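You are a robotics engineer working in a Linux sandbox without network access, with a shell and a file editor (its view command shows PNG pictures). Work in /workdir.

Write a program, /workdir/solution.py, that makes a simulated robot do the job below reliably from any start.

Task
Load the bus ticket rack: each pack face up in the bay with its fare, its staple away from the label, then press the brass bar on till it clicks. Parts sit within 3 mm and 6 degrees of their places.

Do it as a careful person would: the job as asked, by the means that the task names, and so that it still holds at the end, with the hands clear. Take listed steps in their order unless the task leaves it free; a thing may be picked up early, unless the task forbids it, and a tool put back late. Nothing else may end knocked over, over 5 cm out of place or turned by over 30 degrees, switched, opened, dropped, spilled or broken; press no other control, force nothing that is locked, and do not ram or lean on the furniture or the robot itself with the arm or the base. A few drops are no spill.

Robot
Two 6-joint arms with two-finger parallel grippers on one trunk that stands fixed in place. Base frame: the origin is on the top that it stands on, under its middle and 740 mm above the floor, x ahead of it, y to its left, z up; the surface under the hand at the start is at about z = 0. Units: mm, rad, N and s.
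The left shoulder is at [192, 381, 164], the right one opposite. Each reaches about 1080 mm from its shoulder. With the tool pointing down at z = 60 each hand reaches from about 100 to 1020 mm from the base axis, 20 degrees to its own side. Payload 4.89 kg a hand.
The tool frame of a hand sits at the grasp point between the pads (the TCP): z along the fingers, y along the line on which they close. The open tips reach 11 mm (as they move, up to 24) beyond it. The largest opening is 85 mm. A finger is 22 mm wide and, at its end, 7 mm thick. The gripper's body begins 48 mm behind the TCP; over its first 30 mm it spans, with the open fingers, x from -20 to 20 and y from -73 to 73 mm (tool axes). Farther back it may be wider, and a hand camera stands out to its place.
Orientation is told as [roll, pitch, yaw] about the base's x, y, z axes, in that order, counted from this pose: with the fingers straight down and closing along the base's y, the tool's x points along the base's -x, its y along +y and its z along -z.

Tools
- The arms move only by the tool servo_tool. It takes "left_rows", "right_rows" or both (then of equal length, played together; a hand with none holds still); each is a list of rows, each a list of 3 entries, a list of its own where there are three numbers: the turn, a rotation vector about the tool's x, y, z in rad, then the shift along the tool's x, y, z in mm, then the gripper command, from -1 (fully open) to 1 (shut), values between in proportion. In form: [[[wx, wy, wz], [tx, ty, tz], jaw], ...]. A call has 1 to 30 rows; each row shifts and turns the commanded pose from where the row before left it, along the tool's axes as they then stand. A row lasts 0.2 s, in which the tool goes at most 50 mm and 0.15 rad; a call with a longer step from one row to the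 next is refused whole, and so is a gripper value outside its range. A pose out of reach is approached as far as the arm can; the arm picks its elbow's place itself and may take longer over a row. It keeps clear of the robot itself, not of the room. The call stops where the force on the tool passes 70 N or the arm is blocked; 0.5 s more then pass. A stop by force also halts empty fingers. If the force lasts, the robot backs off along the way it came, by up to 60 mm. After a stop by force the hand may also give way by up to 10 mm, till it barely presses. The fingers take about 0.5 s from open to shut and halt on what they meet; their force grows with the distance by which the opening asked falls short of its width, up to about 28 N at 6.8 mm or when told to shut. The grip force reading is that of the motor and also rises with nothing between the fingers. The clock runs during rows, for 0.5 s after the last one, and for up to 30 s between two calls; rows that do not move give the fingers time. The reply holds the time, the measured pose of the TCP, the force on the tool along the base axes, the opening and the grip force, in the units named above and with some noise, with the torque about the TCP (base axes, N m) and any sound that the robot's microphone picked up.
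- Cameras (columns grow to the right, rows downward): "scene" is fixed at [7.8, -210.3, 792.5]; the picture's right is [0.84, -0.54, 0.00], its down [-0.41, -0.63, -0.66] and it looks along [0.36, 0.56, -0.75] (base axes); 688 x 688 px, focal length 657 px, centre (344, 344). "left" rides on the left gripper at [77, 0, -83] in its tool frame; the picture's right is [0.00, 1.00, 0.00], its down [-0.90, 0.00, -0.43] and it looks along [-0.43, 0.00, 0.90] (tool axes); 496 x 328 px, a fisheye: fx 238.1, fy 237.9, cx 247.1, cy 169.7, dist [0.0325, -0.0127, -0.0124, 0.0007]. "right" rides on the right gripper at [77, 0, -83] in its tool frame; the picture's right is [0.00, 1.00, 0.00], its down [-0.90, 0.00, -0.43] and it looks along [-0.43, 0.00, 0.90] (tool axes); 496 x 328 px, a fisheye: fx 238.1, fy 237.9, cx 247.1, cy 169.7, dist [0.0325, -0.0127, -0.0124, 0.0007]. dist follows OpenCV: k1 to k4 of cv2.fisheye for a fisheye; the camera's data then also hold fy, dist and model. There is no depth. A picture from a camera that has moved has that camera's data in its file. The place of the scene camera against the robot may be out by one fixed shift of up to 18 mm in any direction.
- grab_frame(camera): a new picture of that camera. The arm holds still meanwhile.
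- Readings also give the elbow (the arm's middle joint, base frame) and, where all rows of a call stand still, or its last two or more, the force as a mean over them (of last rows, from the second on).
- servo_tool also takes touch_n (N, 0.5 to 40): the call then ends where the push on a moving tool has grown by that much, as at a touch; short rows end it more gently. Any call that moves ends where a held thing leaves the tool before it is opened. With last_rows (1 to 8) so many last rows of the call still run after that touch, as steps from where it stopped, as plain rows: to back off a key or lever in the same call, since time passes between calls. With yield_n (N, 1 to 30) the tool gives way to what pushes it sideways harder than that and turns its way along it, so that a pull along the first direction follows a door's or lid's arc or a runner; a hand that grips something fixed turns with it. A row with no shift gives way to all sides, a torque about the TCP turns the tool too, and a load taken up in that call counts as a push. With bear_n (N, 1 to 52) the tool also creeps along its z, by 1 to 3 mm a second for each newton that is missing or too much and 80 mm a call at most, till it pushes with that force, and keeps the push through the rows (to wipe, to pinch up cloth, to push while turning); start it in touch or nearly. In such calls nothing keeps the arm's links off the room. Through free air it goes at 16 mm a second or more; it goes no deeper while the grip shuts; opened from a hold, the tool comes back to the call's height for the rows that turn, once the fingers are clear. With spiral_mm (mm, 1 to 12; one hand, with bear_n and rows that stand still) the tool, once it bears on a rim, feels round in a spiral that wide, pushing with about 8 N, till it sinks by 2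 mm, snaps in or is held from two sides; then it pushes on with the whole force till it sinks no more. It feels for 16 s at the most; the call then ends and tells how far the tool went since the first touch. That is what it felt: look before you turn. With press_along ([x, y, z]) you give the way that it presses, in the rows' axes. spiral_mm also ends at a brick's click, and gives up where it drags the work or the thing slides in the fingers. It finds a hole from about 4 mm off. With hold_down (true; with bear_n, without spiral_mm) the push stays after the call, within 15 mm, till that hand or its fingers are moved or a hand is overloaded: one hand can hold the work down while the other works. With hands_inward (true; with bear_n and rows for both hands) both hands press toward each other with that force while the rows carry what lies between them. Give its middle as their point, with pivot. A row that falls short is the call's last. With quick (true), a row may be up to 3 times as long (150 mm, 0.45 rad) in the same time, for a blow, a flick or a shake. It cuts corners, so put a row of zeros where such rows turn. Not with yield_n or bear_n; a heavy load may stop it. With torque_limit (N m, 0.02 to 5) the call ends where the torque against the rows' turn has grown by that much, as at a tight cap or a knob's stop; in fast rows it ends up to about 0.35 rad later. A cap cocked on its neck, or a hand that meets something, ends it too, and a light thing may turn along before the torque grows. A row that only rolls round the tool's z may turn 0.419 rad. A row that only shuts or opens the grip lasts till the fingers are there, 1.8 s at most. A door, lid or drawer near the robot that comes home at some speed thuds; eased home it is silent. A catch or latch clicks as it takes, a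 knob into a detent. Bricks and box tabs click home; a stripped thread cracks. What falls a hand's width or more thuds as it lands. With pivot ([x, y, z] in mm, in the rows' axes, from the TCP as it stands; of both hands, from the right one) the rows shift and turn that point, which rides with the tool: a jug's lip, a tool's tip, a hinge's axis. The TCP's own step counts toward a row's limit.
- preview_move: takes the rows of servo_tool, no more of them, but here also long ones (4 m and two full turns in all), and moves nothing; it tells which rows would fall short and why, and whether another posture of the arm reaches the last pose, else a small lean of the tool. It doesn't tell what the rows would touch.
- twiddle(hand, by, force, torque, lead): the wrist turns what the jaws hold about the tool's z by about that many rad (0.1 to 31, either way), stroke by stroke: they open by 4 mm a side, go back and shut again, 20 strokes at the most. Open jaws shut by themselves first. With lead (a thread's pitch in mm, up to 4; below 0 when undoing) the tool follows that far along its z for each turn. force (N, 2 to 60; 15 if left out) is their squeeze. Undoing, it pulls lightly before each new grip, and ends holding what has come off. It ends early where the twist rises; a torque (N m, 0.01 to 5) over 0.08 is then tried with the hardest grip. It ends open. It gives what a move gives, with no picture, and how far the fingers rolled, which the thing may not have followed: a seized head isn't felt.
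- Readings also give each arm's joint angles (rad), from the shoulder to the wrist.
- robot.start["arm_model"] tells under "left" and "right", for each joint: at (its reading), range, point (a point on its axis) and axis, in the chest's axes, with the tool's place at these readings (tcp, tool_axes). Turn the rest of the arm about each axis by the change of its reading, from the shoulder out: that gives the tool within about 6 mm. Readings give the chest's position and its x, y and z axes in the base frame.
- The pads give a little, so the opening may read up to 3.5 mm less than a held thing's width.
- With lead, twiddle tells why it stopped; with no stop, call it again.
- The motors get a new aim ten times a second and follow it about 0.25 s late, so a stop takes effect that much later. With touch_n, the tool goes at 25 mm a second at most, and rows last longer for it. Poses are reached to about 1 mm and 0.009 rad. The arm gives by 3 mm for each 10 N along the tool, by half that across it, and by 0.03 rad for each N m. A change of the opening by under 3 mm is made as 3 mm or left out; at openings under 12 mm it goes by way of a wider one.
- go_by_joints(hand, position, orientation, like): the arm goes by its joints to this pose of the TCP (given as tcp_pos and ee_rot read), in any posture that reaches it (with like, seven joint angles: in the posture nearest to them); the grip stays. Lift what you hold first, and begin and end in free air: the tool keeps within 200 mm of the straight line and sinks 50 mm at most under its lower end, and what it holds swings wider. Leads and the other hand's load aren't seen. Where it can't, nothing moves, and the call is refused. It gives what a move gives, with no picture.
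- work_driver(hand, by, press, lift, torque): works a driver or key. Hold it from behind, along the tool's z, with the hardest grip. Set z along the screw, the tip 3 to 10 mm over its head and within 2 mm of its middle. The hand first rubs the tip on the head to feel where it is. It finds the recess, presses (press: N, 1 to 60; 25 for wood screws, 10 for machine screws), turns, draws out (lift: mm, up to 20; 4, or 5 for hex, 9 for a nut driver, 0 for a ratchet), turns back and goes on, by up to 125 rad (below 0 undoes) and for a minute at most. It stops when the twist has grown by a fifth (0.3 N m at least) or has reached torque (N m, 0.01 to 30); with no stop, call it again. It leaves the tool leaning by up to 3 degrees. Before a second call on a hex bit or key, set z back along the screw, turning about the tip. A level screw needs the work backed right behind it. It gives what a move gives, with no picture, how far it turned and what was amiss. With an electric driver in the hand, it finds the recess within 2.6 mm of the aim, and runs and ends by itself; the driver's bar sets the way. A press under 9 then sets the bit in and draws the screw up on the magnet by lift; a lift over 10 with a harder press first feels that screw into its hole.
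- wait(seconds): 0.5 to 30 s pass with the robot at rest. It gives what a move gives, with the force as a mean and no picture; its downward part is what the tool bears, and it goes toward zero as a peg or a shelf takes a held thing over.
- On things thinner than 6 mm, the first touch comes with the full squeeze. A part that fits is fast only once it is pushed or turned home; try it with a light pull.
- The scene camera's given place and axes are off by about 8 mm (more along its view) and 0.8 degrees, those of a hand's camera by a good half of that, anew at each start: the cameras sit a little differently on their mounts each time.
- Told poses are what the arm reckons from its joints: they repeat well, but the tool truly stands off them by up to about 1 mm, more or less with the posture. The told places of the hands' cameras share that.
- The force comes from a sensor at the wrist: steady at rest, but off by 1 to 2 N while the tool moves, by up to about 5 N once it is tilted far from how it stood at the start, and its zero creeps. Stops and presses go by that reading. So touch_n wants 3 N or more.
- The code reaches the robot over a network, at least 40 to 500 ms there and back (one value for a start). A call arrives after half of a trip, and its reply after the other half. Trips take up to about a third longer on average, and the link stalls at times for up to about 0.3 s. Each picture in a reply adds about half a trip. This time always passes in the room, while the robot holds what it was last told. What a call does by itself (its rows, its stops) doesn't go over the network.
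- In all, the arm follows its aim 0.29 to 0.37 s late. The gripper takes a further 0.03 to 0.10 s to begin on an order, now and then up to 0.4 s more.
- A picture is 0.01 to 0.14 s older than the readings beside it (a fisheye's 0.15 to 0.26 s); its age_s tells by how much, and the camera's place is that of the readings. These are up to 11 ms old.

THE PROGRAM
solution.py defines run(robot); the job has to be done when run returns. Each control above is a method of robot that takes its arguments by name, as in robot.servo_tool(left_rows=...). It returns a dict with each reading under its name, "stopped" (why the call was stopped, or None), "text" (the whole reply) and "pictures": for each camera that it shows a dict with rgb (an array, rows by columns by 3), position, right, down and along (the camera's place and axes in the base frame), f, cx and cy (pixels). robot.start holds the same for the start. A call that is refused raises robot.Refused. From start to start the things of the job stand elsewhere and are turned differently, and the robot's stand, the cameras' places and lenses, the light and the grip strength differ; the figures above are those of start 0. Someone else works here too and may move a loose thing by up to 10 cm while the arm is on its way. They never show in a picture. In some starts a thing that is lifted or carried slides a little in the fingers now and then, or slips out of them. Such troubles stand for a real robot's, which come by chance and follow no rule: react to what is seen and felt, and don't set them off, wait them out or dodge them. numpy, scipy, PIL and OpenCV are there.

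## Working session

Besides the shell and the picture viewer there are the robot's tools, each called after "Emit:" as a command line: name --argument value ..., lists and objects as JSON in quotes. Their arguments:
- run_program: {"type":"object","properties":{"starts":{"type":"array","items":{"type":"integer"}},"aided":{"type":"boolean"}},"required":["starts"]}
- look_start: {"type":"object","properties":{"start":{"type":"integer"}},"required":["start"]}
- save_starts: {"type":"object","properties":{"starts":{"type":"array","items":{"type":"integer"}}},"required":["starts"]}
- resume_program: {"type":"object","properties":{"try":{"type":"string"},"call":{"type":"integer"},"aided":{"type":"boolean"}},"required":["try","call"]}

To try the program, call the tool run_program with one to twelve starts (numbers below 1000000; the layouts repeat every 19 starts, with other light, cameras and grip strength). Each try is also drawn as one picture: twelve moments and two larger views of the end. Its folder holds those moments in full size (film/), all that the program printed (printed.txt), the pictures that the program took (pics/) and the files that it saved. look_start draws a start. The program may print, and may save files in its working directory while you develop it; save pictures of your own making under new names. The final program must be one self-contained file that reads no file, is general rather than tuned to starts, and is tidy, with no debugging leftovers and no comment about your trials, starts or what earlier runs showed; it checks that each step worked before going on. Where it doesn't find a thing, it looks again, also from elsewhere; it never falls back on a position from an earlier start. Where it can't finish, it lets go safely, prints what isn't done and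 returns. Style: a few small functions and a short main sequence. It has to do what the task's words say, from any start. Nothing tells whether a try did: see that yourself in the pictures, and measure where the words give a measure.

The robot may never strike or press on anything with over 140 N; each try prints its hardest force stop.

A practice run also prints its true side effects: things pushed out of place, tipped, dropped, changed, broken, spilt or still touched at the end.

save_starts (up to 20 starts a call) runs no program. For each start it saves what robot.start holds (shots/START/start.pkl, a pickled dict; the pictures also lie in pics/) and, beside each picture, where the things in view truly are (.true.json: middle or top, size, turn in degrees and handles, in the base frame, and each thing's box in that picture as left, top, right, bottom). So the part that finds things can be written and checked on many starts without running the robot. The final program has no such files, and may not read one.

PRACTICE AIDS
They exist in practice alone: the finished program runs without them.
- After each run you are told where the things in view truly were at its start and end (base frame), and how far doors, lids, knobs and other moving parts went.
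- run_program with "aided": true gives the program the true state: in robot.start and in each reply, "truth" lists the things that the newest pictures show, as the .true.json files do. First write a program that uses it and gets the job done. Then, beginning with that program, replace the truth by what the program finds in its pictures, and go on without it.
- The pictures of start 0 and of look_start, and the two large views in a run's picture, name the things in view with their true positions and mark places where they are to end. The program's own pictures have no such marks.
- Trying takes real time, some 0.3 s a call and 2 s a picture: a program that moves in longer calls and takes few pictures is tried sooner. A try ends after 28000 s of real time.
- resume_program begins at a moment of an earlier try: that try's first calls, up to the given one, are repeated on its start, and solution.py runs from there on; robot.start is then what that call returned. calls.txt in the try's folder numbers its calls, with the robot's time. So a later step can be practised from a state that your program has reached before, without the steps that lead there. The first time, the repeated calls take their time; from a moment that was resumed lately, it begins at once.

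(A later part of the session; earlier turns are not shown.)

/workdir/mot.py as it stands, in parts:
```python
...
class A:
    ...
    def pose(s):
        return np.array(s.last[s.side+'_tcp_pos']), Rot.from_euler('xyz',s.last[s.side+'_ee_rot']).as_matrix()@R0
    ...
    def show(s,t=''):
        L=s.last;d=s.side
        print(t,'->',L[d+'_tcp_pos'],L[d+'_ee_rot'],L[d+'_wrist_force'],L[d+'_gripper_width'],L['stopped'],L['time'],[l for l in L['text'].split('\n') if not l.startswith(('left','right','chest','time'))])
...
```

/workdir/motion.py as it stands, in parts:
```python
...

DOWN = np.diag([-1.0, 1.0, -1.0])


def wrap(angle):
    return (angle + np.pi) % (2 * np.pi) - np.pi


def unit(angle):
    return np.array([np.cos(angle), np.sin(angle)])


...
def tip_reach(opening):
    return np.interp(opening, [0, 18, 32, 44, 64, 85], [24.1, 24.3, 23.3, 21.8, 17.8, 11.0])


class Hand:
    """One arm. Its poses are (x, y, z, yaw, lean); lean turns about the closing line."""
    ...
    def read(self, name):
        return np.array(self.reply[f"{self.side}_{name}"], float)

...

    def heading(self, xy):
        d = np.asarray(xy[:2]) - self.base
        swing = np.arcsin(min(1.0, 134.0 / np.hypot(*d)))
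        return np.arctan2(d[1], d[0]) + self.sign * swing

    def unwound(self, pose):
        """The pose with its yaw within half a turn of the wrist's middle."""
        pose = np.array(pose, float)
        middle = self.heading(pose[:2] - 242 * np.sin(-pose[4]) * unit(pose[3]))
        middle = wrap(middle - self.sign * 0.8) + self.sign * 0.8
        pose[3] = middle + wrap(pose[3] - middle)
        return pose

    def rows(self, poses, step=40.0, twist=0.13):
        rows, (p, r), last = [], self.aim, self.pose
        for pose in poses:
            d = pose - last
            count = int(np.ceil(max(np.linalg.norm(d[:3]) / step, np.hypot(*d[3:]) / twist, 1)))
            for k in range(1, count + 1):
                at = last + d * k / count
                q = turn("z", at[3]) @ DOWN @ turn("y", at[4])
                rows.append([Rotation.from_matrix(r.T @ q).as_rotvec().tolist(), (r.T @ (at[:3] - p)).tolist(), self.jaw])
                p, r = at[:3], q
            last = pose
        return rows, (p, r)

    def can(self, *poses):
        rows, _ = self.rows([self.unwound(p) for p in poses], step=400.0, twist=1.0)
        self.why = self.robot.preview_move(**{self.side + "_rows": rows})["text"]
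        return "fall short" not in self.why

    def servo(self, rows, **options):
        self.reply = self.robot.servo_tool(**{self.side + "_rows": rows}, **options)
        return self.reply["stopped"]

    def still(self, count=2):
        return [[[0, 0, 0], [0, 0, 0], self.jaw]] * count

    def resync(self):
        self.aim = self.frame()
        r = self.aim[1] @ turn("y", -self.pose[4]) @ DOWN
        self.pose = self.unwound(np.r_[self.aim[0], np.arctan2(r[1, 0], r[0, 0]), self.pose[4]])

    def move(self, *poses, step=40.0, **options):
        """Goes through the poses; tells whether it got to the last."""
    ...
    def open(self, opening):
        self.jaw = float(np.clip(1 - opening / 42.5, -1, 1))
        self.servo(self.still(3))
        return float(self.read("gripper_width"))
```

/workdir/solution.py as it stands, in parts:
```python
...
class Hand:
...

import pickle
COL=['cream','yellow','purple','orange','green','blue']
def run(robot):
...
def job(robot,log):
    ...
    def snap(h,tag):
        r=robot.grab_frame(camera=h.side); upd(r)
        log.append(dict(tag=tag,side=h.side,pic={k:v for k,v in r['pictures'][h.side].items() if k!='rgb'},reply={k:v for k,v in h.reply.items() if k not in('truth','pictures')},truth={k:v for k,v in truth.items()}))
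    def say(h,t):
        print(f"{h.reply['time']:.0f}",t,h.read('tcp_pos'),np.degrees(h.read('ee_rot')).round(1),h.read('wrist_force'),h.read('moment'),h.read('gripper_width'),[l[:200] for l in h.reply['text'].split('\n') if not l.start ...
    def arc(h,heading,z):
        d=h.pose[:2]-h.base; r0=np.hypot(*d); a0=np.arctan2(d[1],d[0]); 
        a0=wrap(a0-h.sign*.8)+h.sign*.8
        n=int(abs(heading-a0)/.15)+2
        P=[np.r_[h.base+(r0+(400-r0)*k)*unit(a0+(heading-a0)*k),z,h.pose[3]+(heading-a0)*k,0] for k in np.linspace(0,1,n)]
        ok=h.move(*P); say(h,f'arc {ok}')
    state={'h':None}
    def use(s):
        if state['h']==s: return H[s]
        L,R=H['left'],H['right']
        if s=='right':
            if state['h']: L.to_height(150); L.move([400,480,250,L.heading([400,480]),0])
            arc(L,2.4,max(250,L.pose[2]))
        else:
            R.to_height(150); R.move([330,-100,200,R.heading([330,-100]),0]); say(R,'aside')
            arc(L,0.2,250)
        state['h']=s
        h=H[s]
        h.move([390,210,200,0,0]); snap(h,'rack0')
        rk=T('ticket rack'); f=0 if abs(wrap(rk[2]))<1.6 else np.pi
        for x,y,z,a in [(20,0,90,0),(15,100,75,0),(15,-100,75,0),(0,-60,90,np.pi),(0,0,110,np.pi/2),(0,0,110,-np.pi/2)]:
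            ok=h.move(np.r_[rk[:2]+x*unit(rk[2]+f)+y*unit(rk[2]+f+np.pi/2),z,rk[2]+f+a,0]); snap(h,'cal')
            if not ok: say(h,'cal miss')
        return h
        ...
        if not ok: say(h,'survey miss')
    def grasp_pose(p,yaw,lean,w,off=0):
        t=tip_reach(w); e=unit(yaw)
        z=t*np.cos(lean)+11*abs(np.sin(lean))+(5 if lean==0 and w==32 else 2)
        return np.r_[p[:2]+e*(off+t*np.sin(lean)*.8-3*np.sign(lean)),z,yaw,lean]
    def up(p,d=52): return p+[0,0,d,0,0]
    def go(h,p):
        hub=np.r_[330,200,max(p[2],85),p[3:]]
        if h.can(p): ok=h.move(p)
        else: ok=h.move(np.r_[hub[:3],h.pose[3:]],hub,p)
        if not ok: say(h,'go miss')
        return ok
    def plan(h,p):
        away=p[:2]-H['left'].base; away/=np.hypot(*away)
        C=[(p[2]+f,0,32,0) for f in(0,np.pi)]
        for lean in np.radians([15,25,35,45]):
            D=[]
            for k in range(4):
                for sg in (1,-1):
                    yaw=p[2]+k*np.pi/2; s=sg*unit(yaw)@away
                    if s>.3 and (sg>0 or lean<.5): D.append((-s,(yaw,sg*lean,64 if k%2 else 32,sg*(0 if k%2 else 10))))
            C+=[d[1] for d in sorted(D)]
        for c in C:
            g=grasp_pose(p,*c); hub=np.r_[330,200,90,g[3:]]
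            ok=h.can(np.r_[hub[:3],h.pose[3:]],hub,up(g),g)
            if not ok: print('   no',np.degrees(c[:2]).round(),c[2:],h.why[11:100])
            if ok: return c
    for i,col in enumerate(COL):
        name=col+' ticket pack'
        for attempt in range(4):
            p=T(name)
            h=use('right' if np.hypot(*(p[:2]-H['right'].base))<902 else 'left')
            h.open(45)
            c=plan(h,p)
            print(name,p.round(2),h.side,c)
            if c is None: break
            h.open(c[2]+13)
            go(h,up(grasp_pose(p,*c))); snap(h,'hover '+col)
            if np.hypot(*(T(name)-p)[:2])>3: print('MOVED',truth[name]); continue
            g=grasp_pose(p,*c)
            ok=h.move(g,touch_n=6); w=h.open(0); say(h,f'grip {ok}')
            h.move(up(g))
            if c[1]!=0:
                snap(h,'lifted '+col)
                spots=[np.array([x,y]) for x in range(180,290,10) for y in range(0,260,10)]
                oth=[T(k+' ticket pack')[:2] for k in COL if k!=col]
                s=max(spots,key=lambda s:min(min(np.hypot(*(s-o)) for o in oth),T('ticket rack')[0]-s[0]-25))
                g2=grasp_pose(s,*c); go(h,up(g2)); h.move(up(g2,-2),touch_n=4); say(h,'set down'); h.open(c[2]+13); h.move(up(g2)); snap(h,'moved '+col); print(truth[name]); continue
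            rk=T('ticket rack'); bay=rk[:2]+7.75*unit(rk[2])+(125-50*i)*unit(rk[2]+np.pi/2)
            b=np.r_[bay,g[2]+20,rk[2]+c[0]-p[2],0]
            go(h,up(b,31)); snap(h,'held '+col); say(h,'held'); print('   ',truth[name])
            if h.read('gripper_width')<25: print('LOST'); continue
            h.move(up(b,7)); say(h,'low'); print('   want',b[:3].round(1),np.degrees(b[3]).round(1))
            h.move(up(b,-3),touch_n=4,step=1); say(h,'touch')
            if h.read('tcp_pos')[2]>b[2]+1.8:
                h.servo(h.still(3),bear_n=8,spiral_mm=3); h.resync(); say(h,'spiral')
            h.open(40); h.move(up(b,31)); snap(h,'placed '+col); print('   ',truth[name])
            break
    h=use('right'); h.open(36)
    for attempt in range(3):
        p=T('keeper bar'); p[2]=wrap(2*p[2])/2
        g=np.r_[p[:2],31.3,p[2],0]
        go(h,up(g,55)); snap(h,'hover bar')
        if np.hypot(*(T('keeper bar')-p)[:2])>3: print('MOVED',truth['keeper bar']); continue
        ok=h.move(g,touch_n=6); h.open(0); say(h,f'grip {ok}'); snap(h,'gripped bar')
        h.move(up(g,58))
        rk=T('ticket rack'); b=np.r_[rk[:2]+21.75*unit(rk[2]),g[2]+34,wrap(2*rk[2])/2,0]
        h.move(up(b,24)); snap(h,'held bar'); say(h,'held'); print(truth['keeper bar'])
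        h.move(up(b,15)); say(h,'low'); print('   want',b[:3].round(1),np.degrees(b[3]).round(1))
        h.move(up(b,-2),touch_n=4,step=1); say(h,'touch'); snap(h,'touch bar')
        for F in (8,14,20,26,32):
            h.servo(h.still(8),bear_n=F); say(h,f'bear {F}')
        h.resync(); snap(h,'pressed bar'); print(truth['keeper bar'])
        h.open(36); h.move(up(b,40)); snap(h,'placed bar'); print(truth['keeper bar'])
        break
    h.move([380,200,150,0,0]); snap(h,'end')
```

View /workdir/runs/006_start0/film.png

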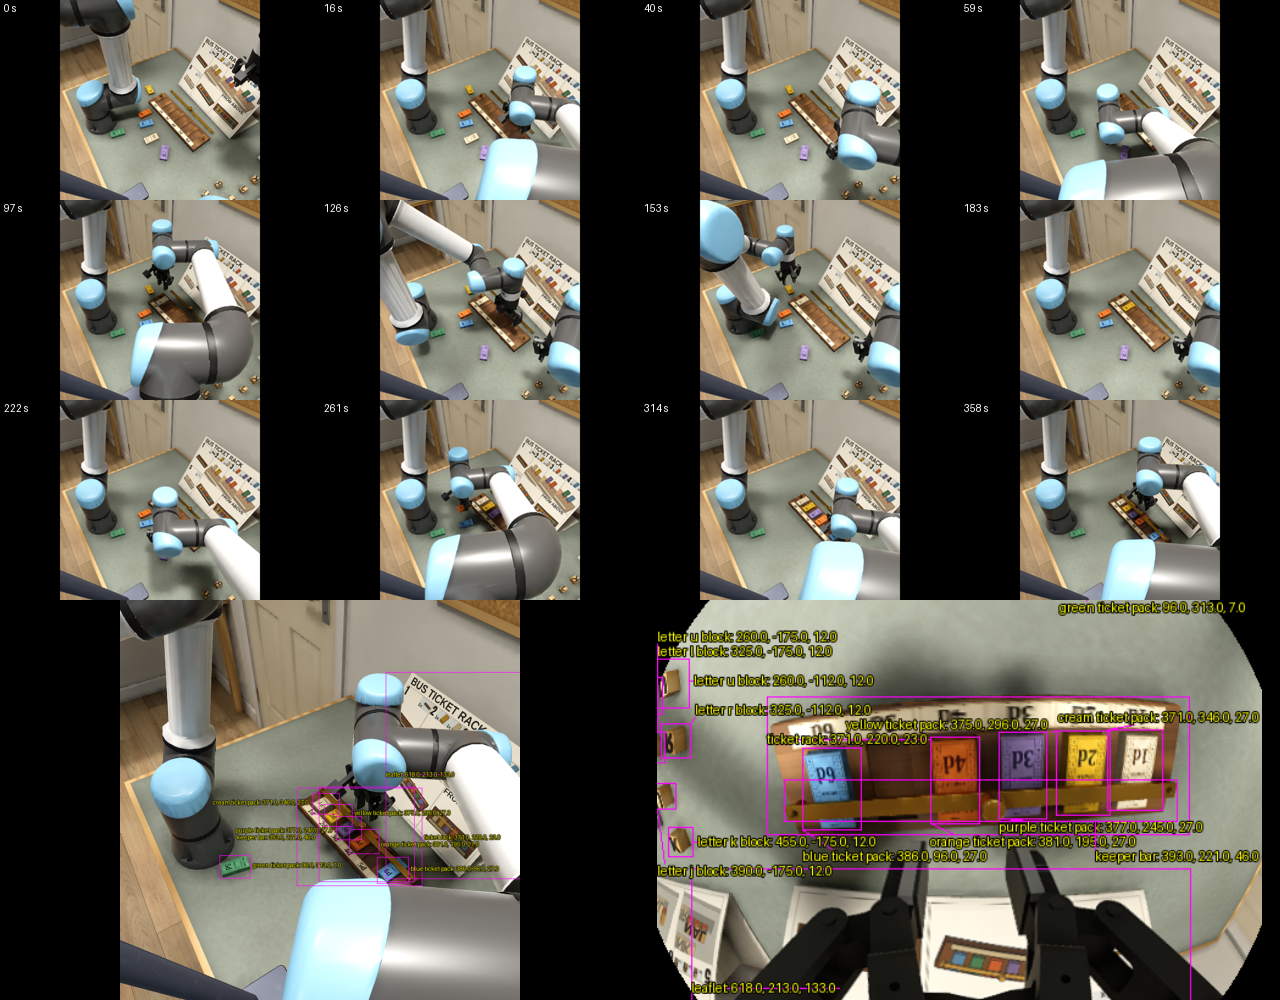

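```bash
cd /workdir; cp solution.py aided1.py
cp motion.py solution.py; cat >> solution.py <<'E'
import re
def run(robot):
    L,h=Hand(robot,'left'),Hand(robot,'right')
    d=L.pose[:2]-L.base; r0=np.hypot(*d); a0=np.arctan2(d[1],d[0])
    L.move(*[np.r_[L.base+(r0+(400-r0)*k)*unit(a0+(2.4-a0)*k),250,L.pose[3]+(2.4-a0)*k,0] for k in np.linspace(0,1,12)])
    h.move([300,200,100,1,0])
    for w in (45,77):
      h.open(w)
      for al in (-107,-35):
        e=unit(np.radians(al))
        for rel in (0,15,-15,45,-45,90,135,180,225):
            out=[]
            for lean in (0,20,35,50):
                sg=1 if abs(rel)<=90 else -1
                if rel==90 and lean>0: continue
                l=np.radians(lean)*-sg*-1
                yaw=np.radians(al+rel)
                l=-np.radians(lean)*(-sg)
                # wrist must lie along +e: wrist offset is +sin(lean)*unit(yaw)
                t=tip_reach(w-13); z=t*np.cos(l)+11*abs(np.sin(l))+2
                far=np.r_[L.base+e*260,z,yaw,l]; near=np.r_[L.base+e*60,z,yaw,l]
                h.can(np.r_[300,200,100,yaw,l],far,near)
                m=re.search(r'row (\d+): (.*?); short by ([\d.]+)',h.why)
                n=len(h.rows([h.unwound(p) for p in (np.r_[300,200,100,yaw,l],far,near)],step=400.,twist=1.)[0])
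                out.append('free' if not m else (f"{60+float(m[3])-t*np.sin(abs(l))*.8*np.cos(np.radians(rel))*sg:.0f}{m[2][-4:]}" if int(m[1])==n else 'x'+m[2][:7]))
            print(w,al,rel,out)
E
sed -i 's/middle = self.heading(pose\[:2\] - 242 \* np.sin(-pose\[4\])/middle = self.heading(pose[:2] + 242 * np.sin(pose[4])/' motion.py solution.py
```

```text
(no output)
```

Emit:
run_program --starts '[0]'

```text
start 0: the program ran to its end; ended at 46 s after 136 calls; force stops 0; side effects: none; picture: runs/007_start0/film.png
truly, at the start (base frame, mm): ticket rack middle [373.0, 225.0, 23.0], turned -87.0 degrees; cream ticket pack middle [213.0, 200.0, 7.0], turned 85.0 degrees; yellow ticket pack middle [366.0, 474.0, 7.0], turned -10.0 degrees; purple ticket pack middle [225.0, 112.0, 7.0], turned -42.0 degrees; orange ticket pack middle [260.0, 342.0, 7.0], turned -92.0 degrees; green ticket pack middle [96.0, 313.0, 7.0], turned -102.0 degrees; blue ticket pack middle [234.0, 285.0, 7.0], turned -106.0 degrees; keeper bar middle [468.0, 239.0, 11.0], turned -89.0 degrees; leaflet middle [618.0, 213.0, 133.0], turned -93.0 degrees; letter k block middle [455.0, -175.0, 12.0], turned -95.0 degrees; letter r block middle [325.0, -112.0, 12.0], turned -101.0 degrees; letter j block middle [390.0, -175.0, 12.0], turned -93.0 degrees; letter l block middle [325.0, -175.0, 12.0], turned -96.0 degrees; letter u block middle [260.0, -112.0, 12.0], turned -83.0 degrees; letter u block middle [260.0, -175.0, 12.0], turned -101.0 degrees; leaflet middle [639.0, -330.0, 133.0], turned -90.0 degrees
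truly, at the end (base frame, mm): ticket rack middle [373.0, 225.0, 23.0], turned -87.0 degrees; cream ticket pack middle [213.0, 200.0, 7.0], turned 85.0 degrees; yellow ticket pack middle [366.0, 474.0, 7.0], turned -10.0 degrees; purple ticket pack middle [225.0, 112.0, 7.0], turned -42.0 degrees; orange ticket pack middle [260.0, 342.0, 7.0], turned -92.0 degrees; green ticket pack middle [96.0, 313.0, 7.0], turned -102.0 degrees; blue ticket pack middle [234.0, 285.0, 7.0], turned -106.0 degrees; keeper bar middle [468.0, 239.0, 11.0], turned -89.0 degrees; leaflet middle [618.0, 213.0, 133.0], turned -93.0 degrees
45 -107 0 ['xthe arm', 'xthe arm', 'xthe arm', 'xthe arm']
45 -107 15 ['xthe arm', 'xthe arm', 'xthe arm', 'xthe arm']
45 -107 -15 ['xjoint 6', 'xjoint 6', 'xjoint 6', 'xjoint 6']
45 -107 45 ['xthe arm', 'xthe arm', 'xthe arm', '220body']
45 -107 -45 ['xthe arm', 'xthe arm', 'xthe arm', 'xthe arm']
45 -107 90 ['xthe arm']
45 -107 135 ['xthe arm', 'xthe arm', 'xthe arm', 'xthe arm']
45 -107 180 ['xthe arm', 'xthe arm', 'xthe arm', 'xthe arm']
45 -107 225 ['xthe arm', 'xthe arm', 'xthe arm', '220body']
45 -35 0 ['175 arm', '131 arm', '101 arm', '96body']
45 -35 15 ['173 arm', '131 arm', '97 arm', '90body']
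45 -35 -15 ['175 arm', '131 arm', '108body', '102body']
45 -35 45 ['140body', '124body', '116body', '108body']
45 -35 -45 ['151body', '133body', '122body', '119body']
45 -35 90 ['162body']
45 -35 135 ['151body', '133body', '122body', '119body']
45 -35 180 ['134 arm', '106body', '101body', '96body']
45 -35 225 ['140body', '124body', '116body', '108body']
77 -107 0 ['xthe arm', 'xthe arm', 'xthe arm', 'xthe arm']
77 -107 15 ['xthe arm', 'xthe arm', 'xthe arm', 'xthe arm']
77 -107 -15 ['xjoint 6', 'xjoint 6', 'xjoint 6', 'xjoint 6']
77 -107 45 ['xthe arm', 'xthe arm', 'xthe arm', '225body']
77 -107 -45 ['xthe arm', 'xthe arm', 'xthe arm', 'xthe arm']
77 -107 90 ['xthe arm']
77 -107 135 ['xthe arm', 'xthe arm', 'xthe arm', 'xthe arm']
77 -107 180 ['xthe arm', 'xthe arm', 'xthe arm', 'xthe arm']
77 -107 225 ['xthe arm', 'xthe arm', 'xthe arm', '225body']
77 -35 0 ['174 arm', '132 arm', '96 arm', '90body']
77 -35 15 ['171 arm', '132 arm', '99 arm', '94body']
77 -35 -15 ['174 arm', '132 arm', '107body', '101body']
77 -35 45 ['147body', '134body', '123body', '116body']
77 -35 -45 ['155body', '137body', '132body', '127body']
77 -35 90 ['172body']
77 -35 135 ['155body', '137body', '132body', '127body']
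77 -35 180 ['134 arm', '100body', '96body', '90body']
77 -35 225 ['147body', '134body', '123body', '116body']
```

```bash
cd /workdir; d=$(ls -d runs/*start0 | tail -1); echo $d; head -14 $d/printed.txt
```

```text
runs/007_start0
45 -107 0 ['xthe arm', 'xthe arm', 'xthe arm', 'xthe arm']
45 -107 15 ['xthe arm', 'xthe arm', 'xthe arm', 'xthe arm']
45 -107 -15 ['xjoint 6', 'xjoint 6', 'xjoint 6', 'xjoint 6']
45 -107 45 ['xthe arm', 'xthe arm', 'xthe arm', '220body']
45 -107 -45 ['xthe arm', 'xthe arm', 'xthe arm', 'xthe arm']
45 -107 90 ['xthe arm']
45 -107 135 ['xthe arm', 'xthe arm', 'xthe arm', 'xthe arm']
45 -107 180 ['xthe arm', 'xthe arm', 'xthe arm', 'xthe arm']
45 -107 225 ['xthe arm', 'xthe arm', 'xthe arm', '220body']
45 -35 0 ['175 arm', '131 arm', '101 arm', '96body']
45 -35 15 ['173 arm', '131 arm', '97 arm', '90body']
45 -35 -15 ['175 arm', '131 arm', '108body', '102body']
45 -35 45 ['140body', '124body', '116body', '108body']
45 -35 -45 ['151body', '133body', '122body', '119body']
```

```bash
cd /workdir
python3 - <<'E'
s=open('motion.py').read()
a=s.index('    def heading'); b=s.index('    def rows')
s=s[:a]+'''    def heading(self, pose):
        """The way the arm points at this pose, which is the yaw of the wrist's middle."""
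        d = pose[:2] + 242 * np.sin(pose[4]) * unit(pose[3]) - self.base
        angle = np.arctan2(d[1], d[0]) + self.sign * np.arcsin(min(1.0, 134 / np.hypot(*d)))
        return wrap(angle - self.sign * 0.8) + self.sign * 0.8

    def unwound(self, pose):
        pose = np.array(pose, float)
        middle = self.heading(pose)
        pose[3] = middle + wrap(pose[3] - middle)
        return pose

    def at_hub(self, pose):
        """The pose over the middle of the table with the wrist wound and leaning as given."""
        hub = np.r_[HUB, max(pose[2], CARRY_Z), pose[3:]]
        twist = np.clip(wrap(pose[3] - self.heading(pose)), -2.9, 2.9)
        for _ in range(4):
            hub[3] = self.heading(hub) + twist
        return hub

    def route(self, goal, *beyond):
        """A clear way to the goal from which the further poses are in reach, or None."""
        goal = self.unwound(goal)
        ways = [[self.at_hub(self.pose), self.at_hub(goal), goal]]
        if np.hypot(*(goal - self.pose)[3:]) < 0.7:
            ways.insert(0, [goal])
        return next((way for way in ways if self.can(*way, *beyond)), None)

    def go(self, goal):
        way = self.route(goal)
        return way is not None and self.move(*way)

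'''+s[b:]
s=s.replace('DOWN = np.diag([-1.0, 1.0, -1.0])','DOWN = np.diag([-1.0, 1.0, -1.0])\nHUB = np.array([310.0, 170.0])\nCARRY_Z = 84.0')
open('motion.py','w').write(s)
t=open('aided1.py').read(); t=t[t.index('\nimport pickle'):]
t=t.replace("L.move([400,480,250,L.heading([400,480]),0])","L.move([400,480,250,L.heading(np.r_[400,480,0,0,0]),0])").replace("R.move([330,-100,200,R.heading([330,-100]),0])","R.move([330,-300,250,0,0])")
a=t.index('    def grasp_pose'); b=t.index('    for i,col in enumerate(COL)')
t=t[:a]+'''    def grasp_pose(p,yaw,lean,w,off=0):
        t=tip_reach(w); e=unit(yaw)
        z=t*np.cos(lean)+11*abs(np.sin(lean))+(5 if lean==0 and w==32 else 2)
        return np.r_[p[:2]+e*(off+t*np.sin(lean)-7.7*np.sin(2*lean)),z,yaw,lean]
    def up(p,d=56): return p+[0,0,d,0,0]
    def go(h,p):
        ok=h.go(p)
        if not ok: say(h,'go miss '+h.why)
        return ok
    def plan(h,p):
        d=p[:2]-H['left'].base; away=np.arctan2(d[1],d[0])
        C=[(p[2]+f,0,32,0) for f in(0,np.pi)]
        for skew in (0,.25):
          for lean in np.radians([-20,20,35,50]):
            for k in sorted(range(4),key=lambda k:abs(wrap(p[2]+k*np.pi/2-away)))[:2]:
                a=p[2]+k*np.pi/2; a+=np.clip(wrap(away-a),-skew,skew)
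                C.append((a+(np.pi if lean<0 else 0),lean,64 if k%2 else 32,np.sign(lean)*(5 if k%2 else 12)))
        for n,c in enumerate(C):
            g=grasp_pose(p,*c)
            if h.route(up(g),g):
                if n: print('  candidate',n,np.degrees(c[:2]).round(),c[2:])
                return c
'''+t[b:]
t=t.replace("print(name,p.round(2),h.side,c)","print(name,p[:2],h.side)").replace("h.open(c[2]+13)","h.open(c[2]+(13 if c[1]==0 else 19))")
t=t.replace("""            h.move(up(b,7)); say(h,'low'); print('   want',b[:3].round(1),np.degrees(b[3]).round(1))
""","""            b[2]=h.read('tcp_pos')[2]-truth[name]['centre'][2]+27
            h.move(up(b,7))
""").replace("""                h.servo(h.still(3),bear_n=8,spiral_mm=3); h.resync(); say(h,'spiral')
""","""                h.servo(h.still(4),bear_n=8); h.resync(); say(h,'bear')
            if h.read('tcp_pos')[2]>b[2]+1.8:
                h.servo(h.still(3),bear_n=8,spiral_mm=3); h.resync(); say(h,'spiral')
""").replace("say(h,'touch')\n            if","say(h,f'touch want {b[:3].round(1)}')\n            if").replace("up(b,31)","up(b,36)")
t=t.replace("""        for F in (8,14,20,26,32):
            h.servo(h.still(8),bear_n=F); say(h,f'bear {F}')""","""        for F in (10,20,30):
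            h.servo(h.still(8),bear_n=F); say(h,f'bear {F}')""").replace("h.move(up(b,15)); say(h,'low'); print('   want',b[:3].round(1),np.degrees(b[3]).round(1))","h.move(up(b,17))").replace("up(b,24)","up(b,27)").replace("up(g,58)","up(g,61)")
t=t.replace("snap(h,'touch bar')","").replace("snap(h,'pressed bar'); print(truth['keeper bar'])","").replace("; snap(h,'gripped bar')","")
t=t.replace("print('   ',truth[name])","show(name)").replace("print(truth[name])","show(name)").replace("print(truth['keeper bar'])","show('keeper bar')").replace("    def say(h,t):","    def show(n): t=truth[n]; print('      true',t['centre'],t['yaw'],t['tilt'],t['foot_top_z'])\n    def say(h,t):")
t=t.replace("say(h,f'arc {ok}')","ok or say(h,'arc miss')").replace("; say(R,'aside')","")
open('aided_tail.py','w').write(t)
open('solution.py','w').write(s+t)
E
```

```text
(no output)
```

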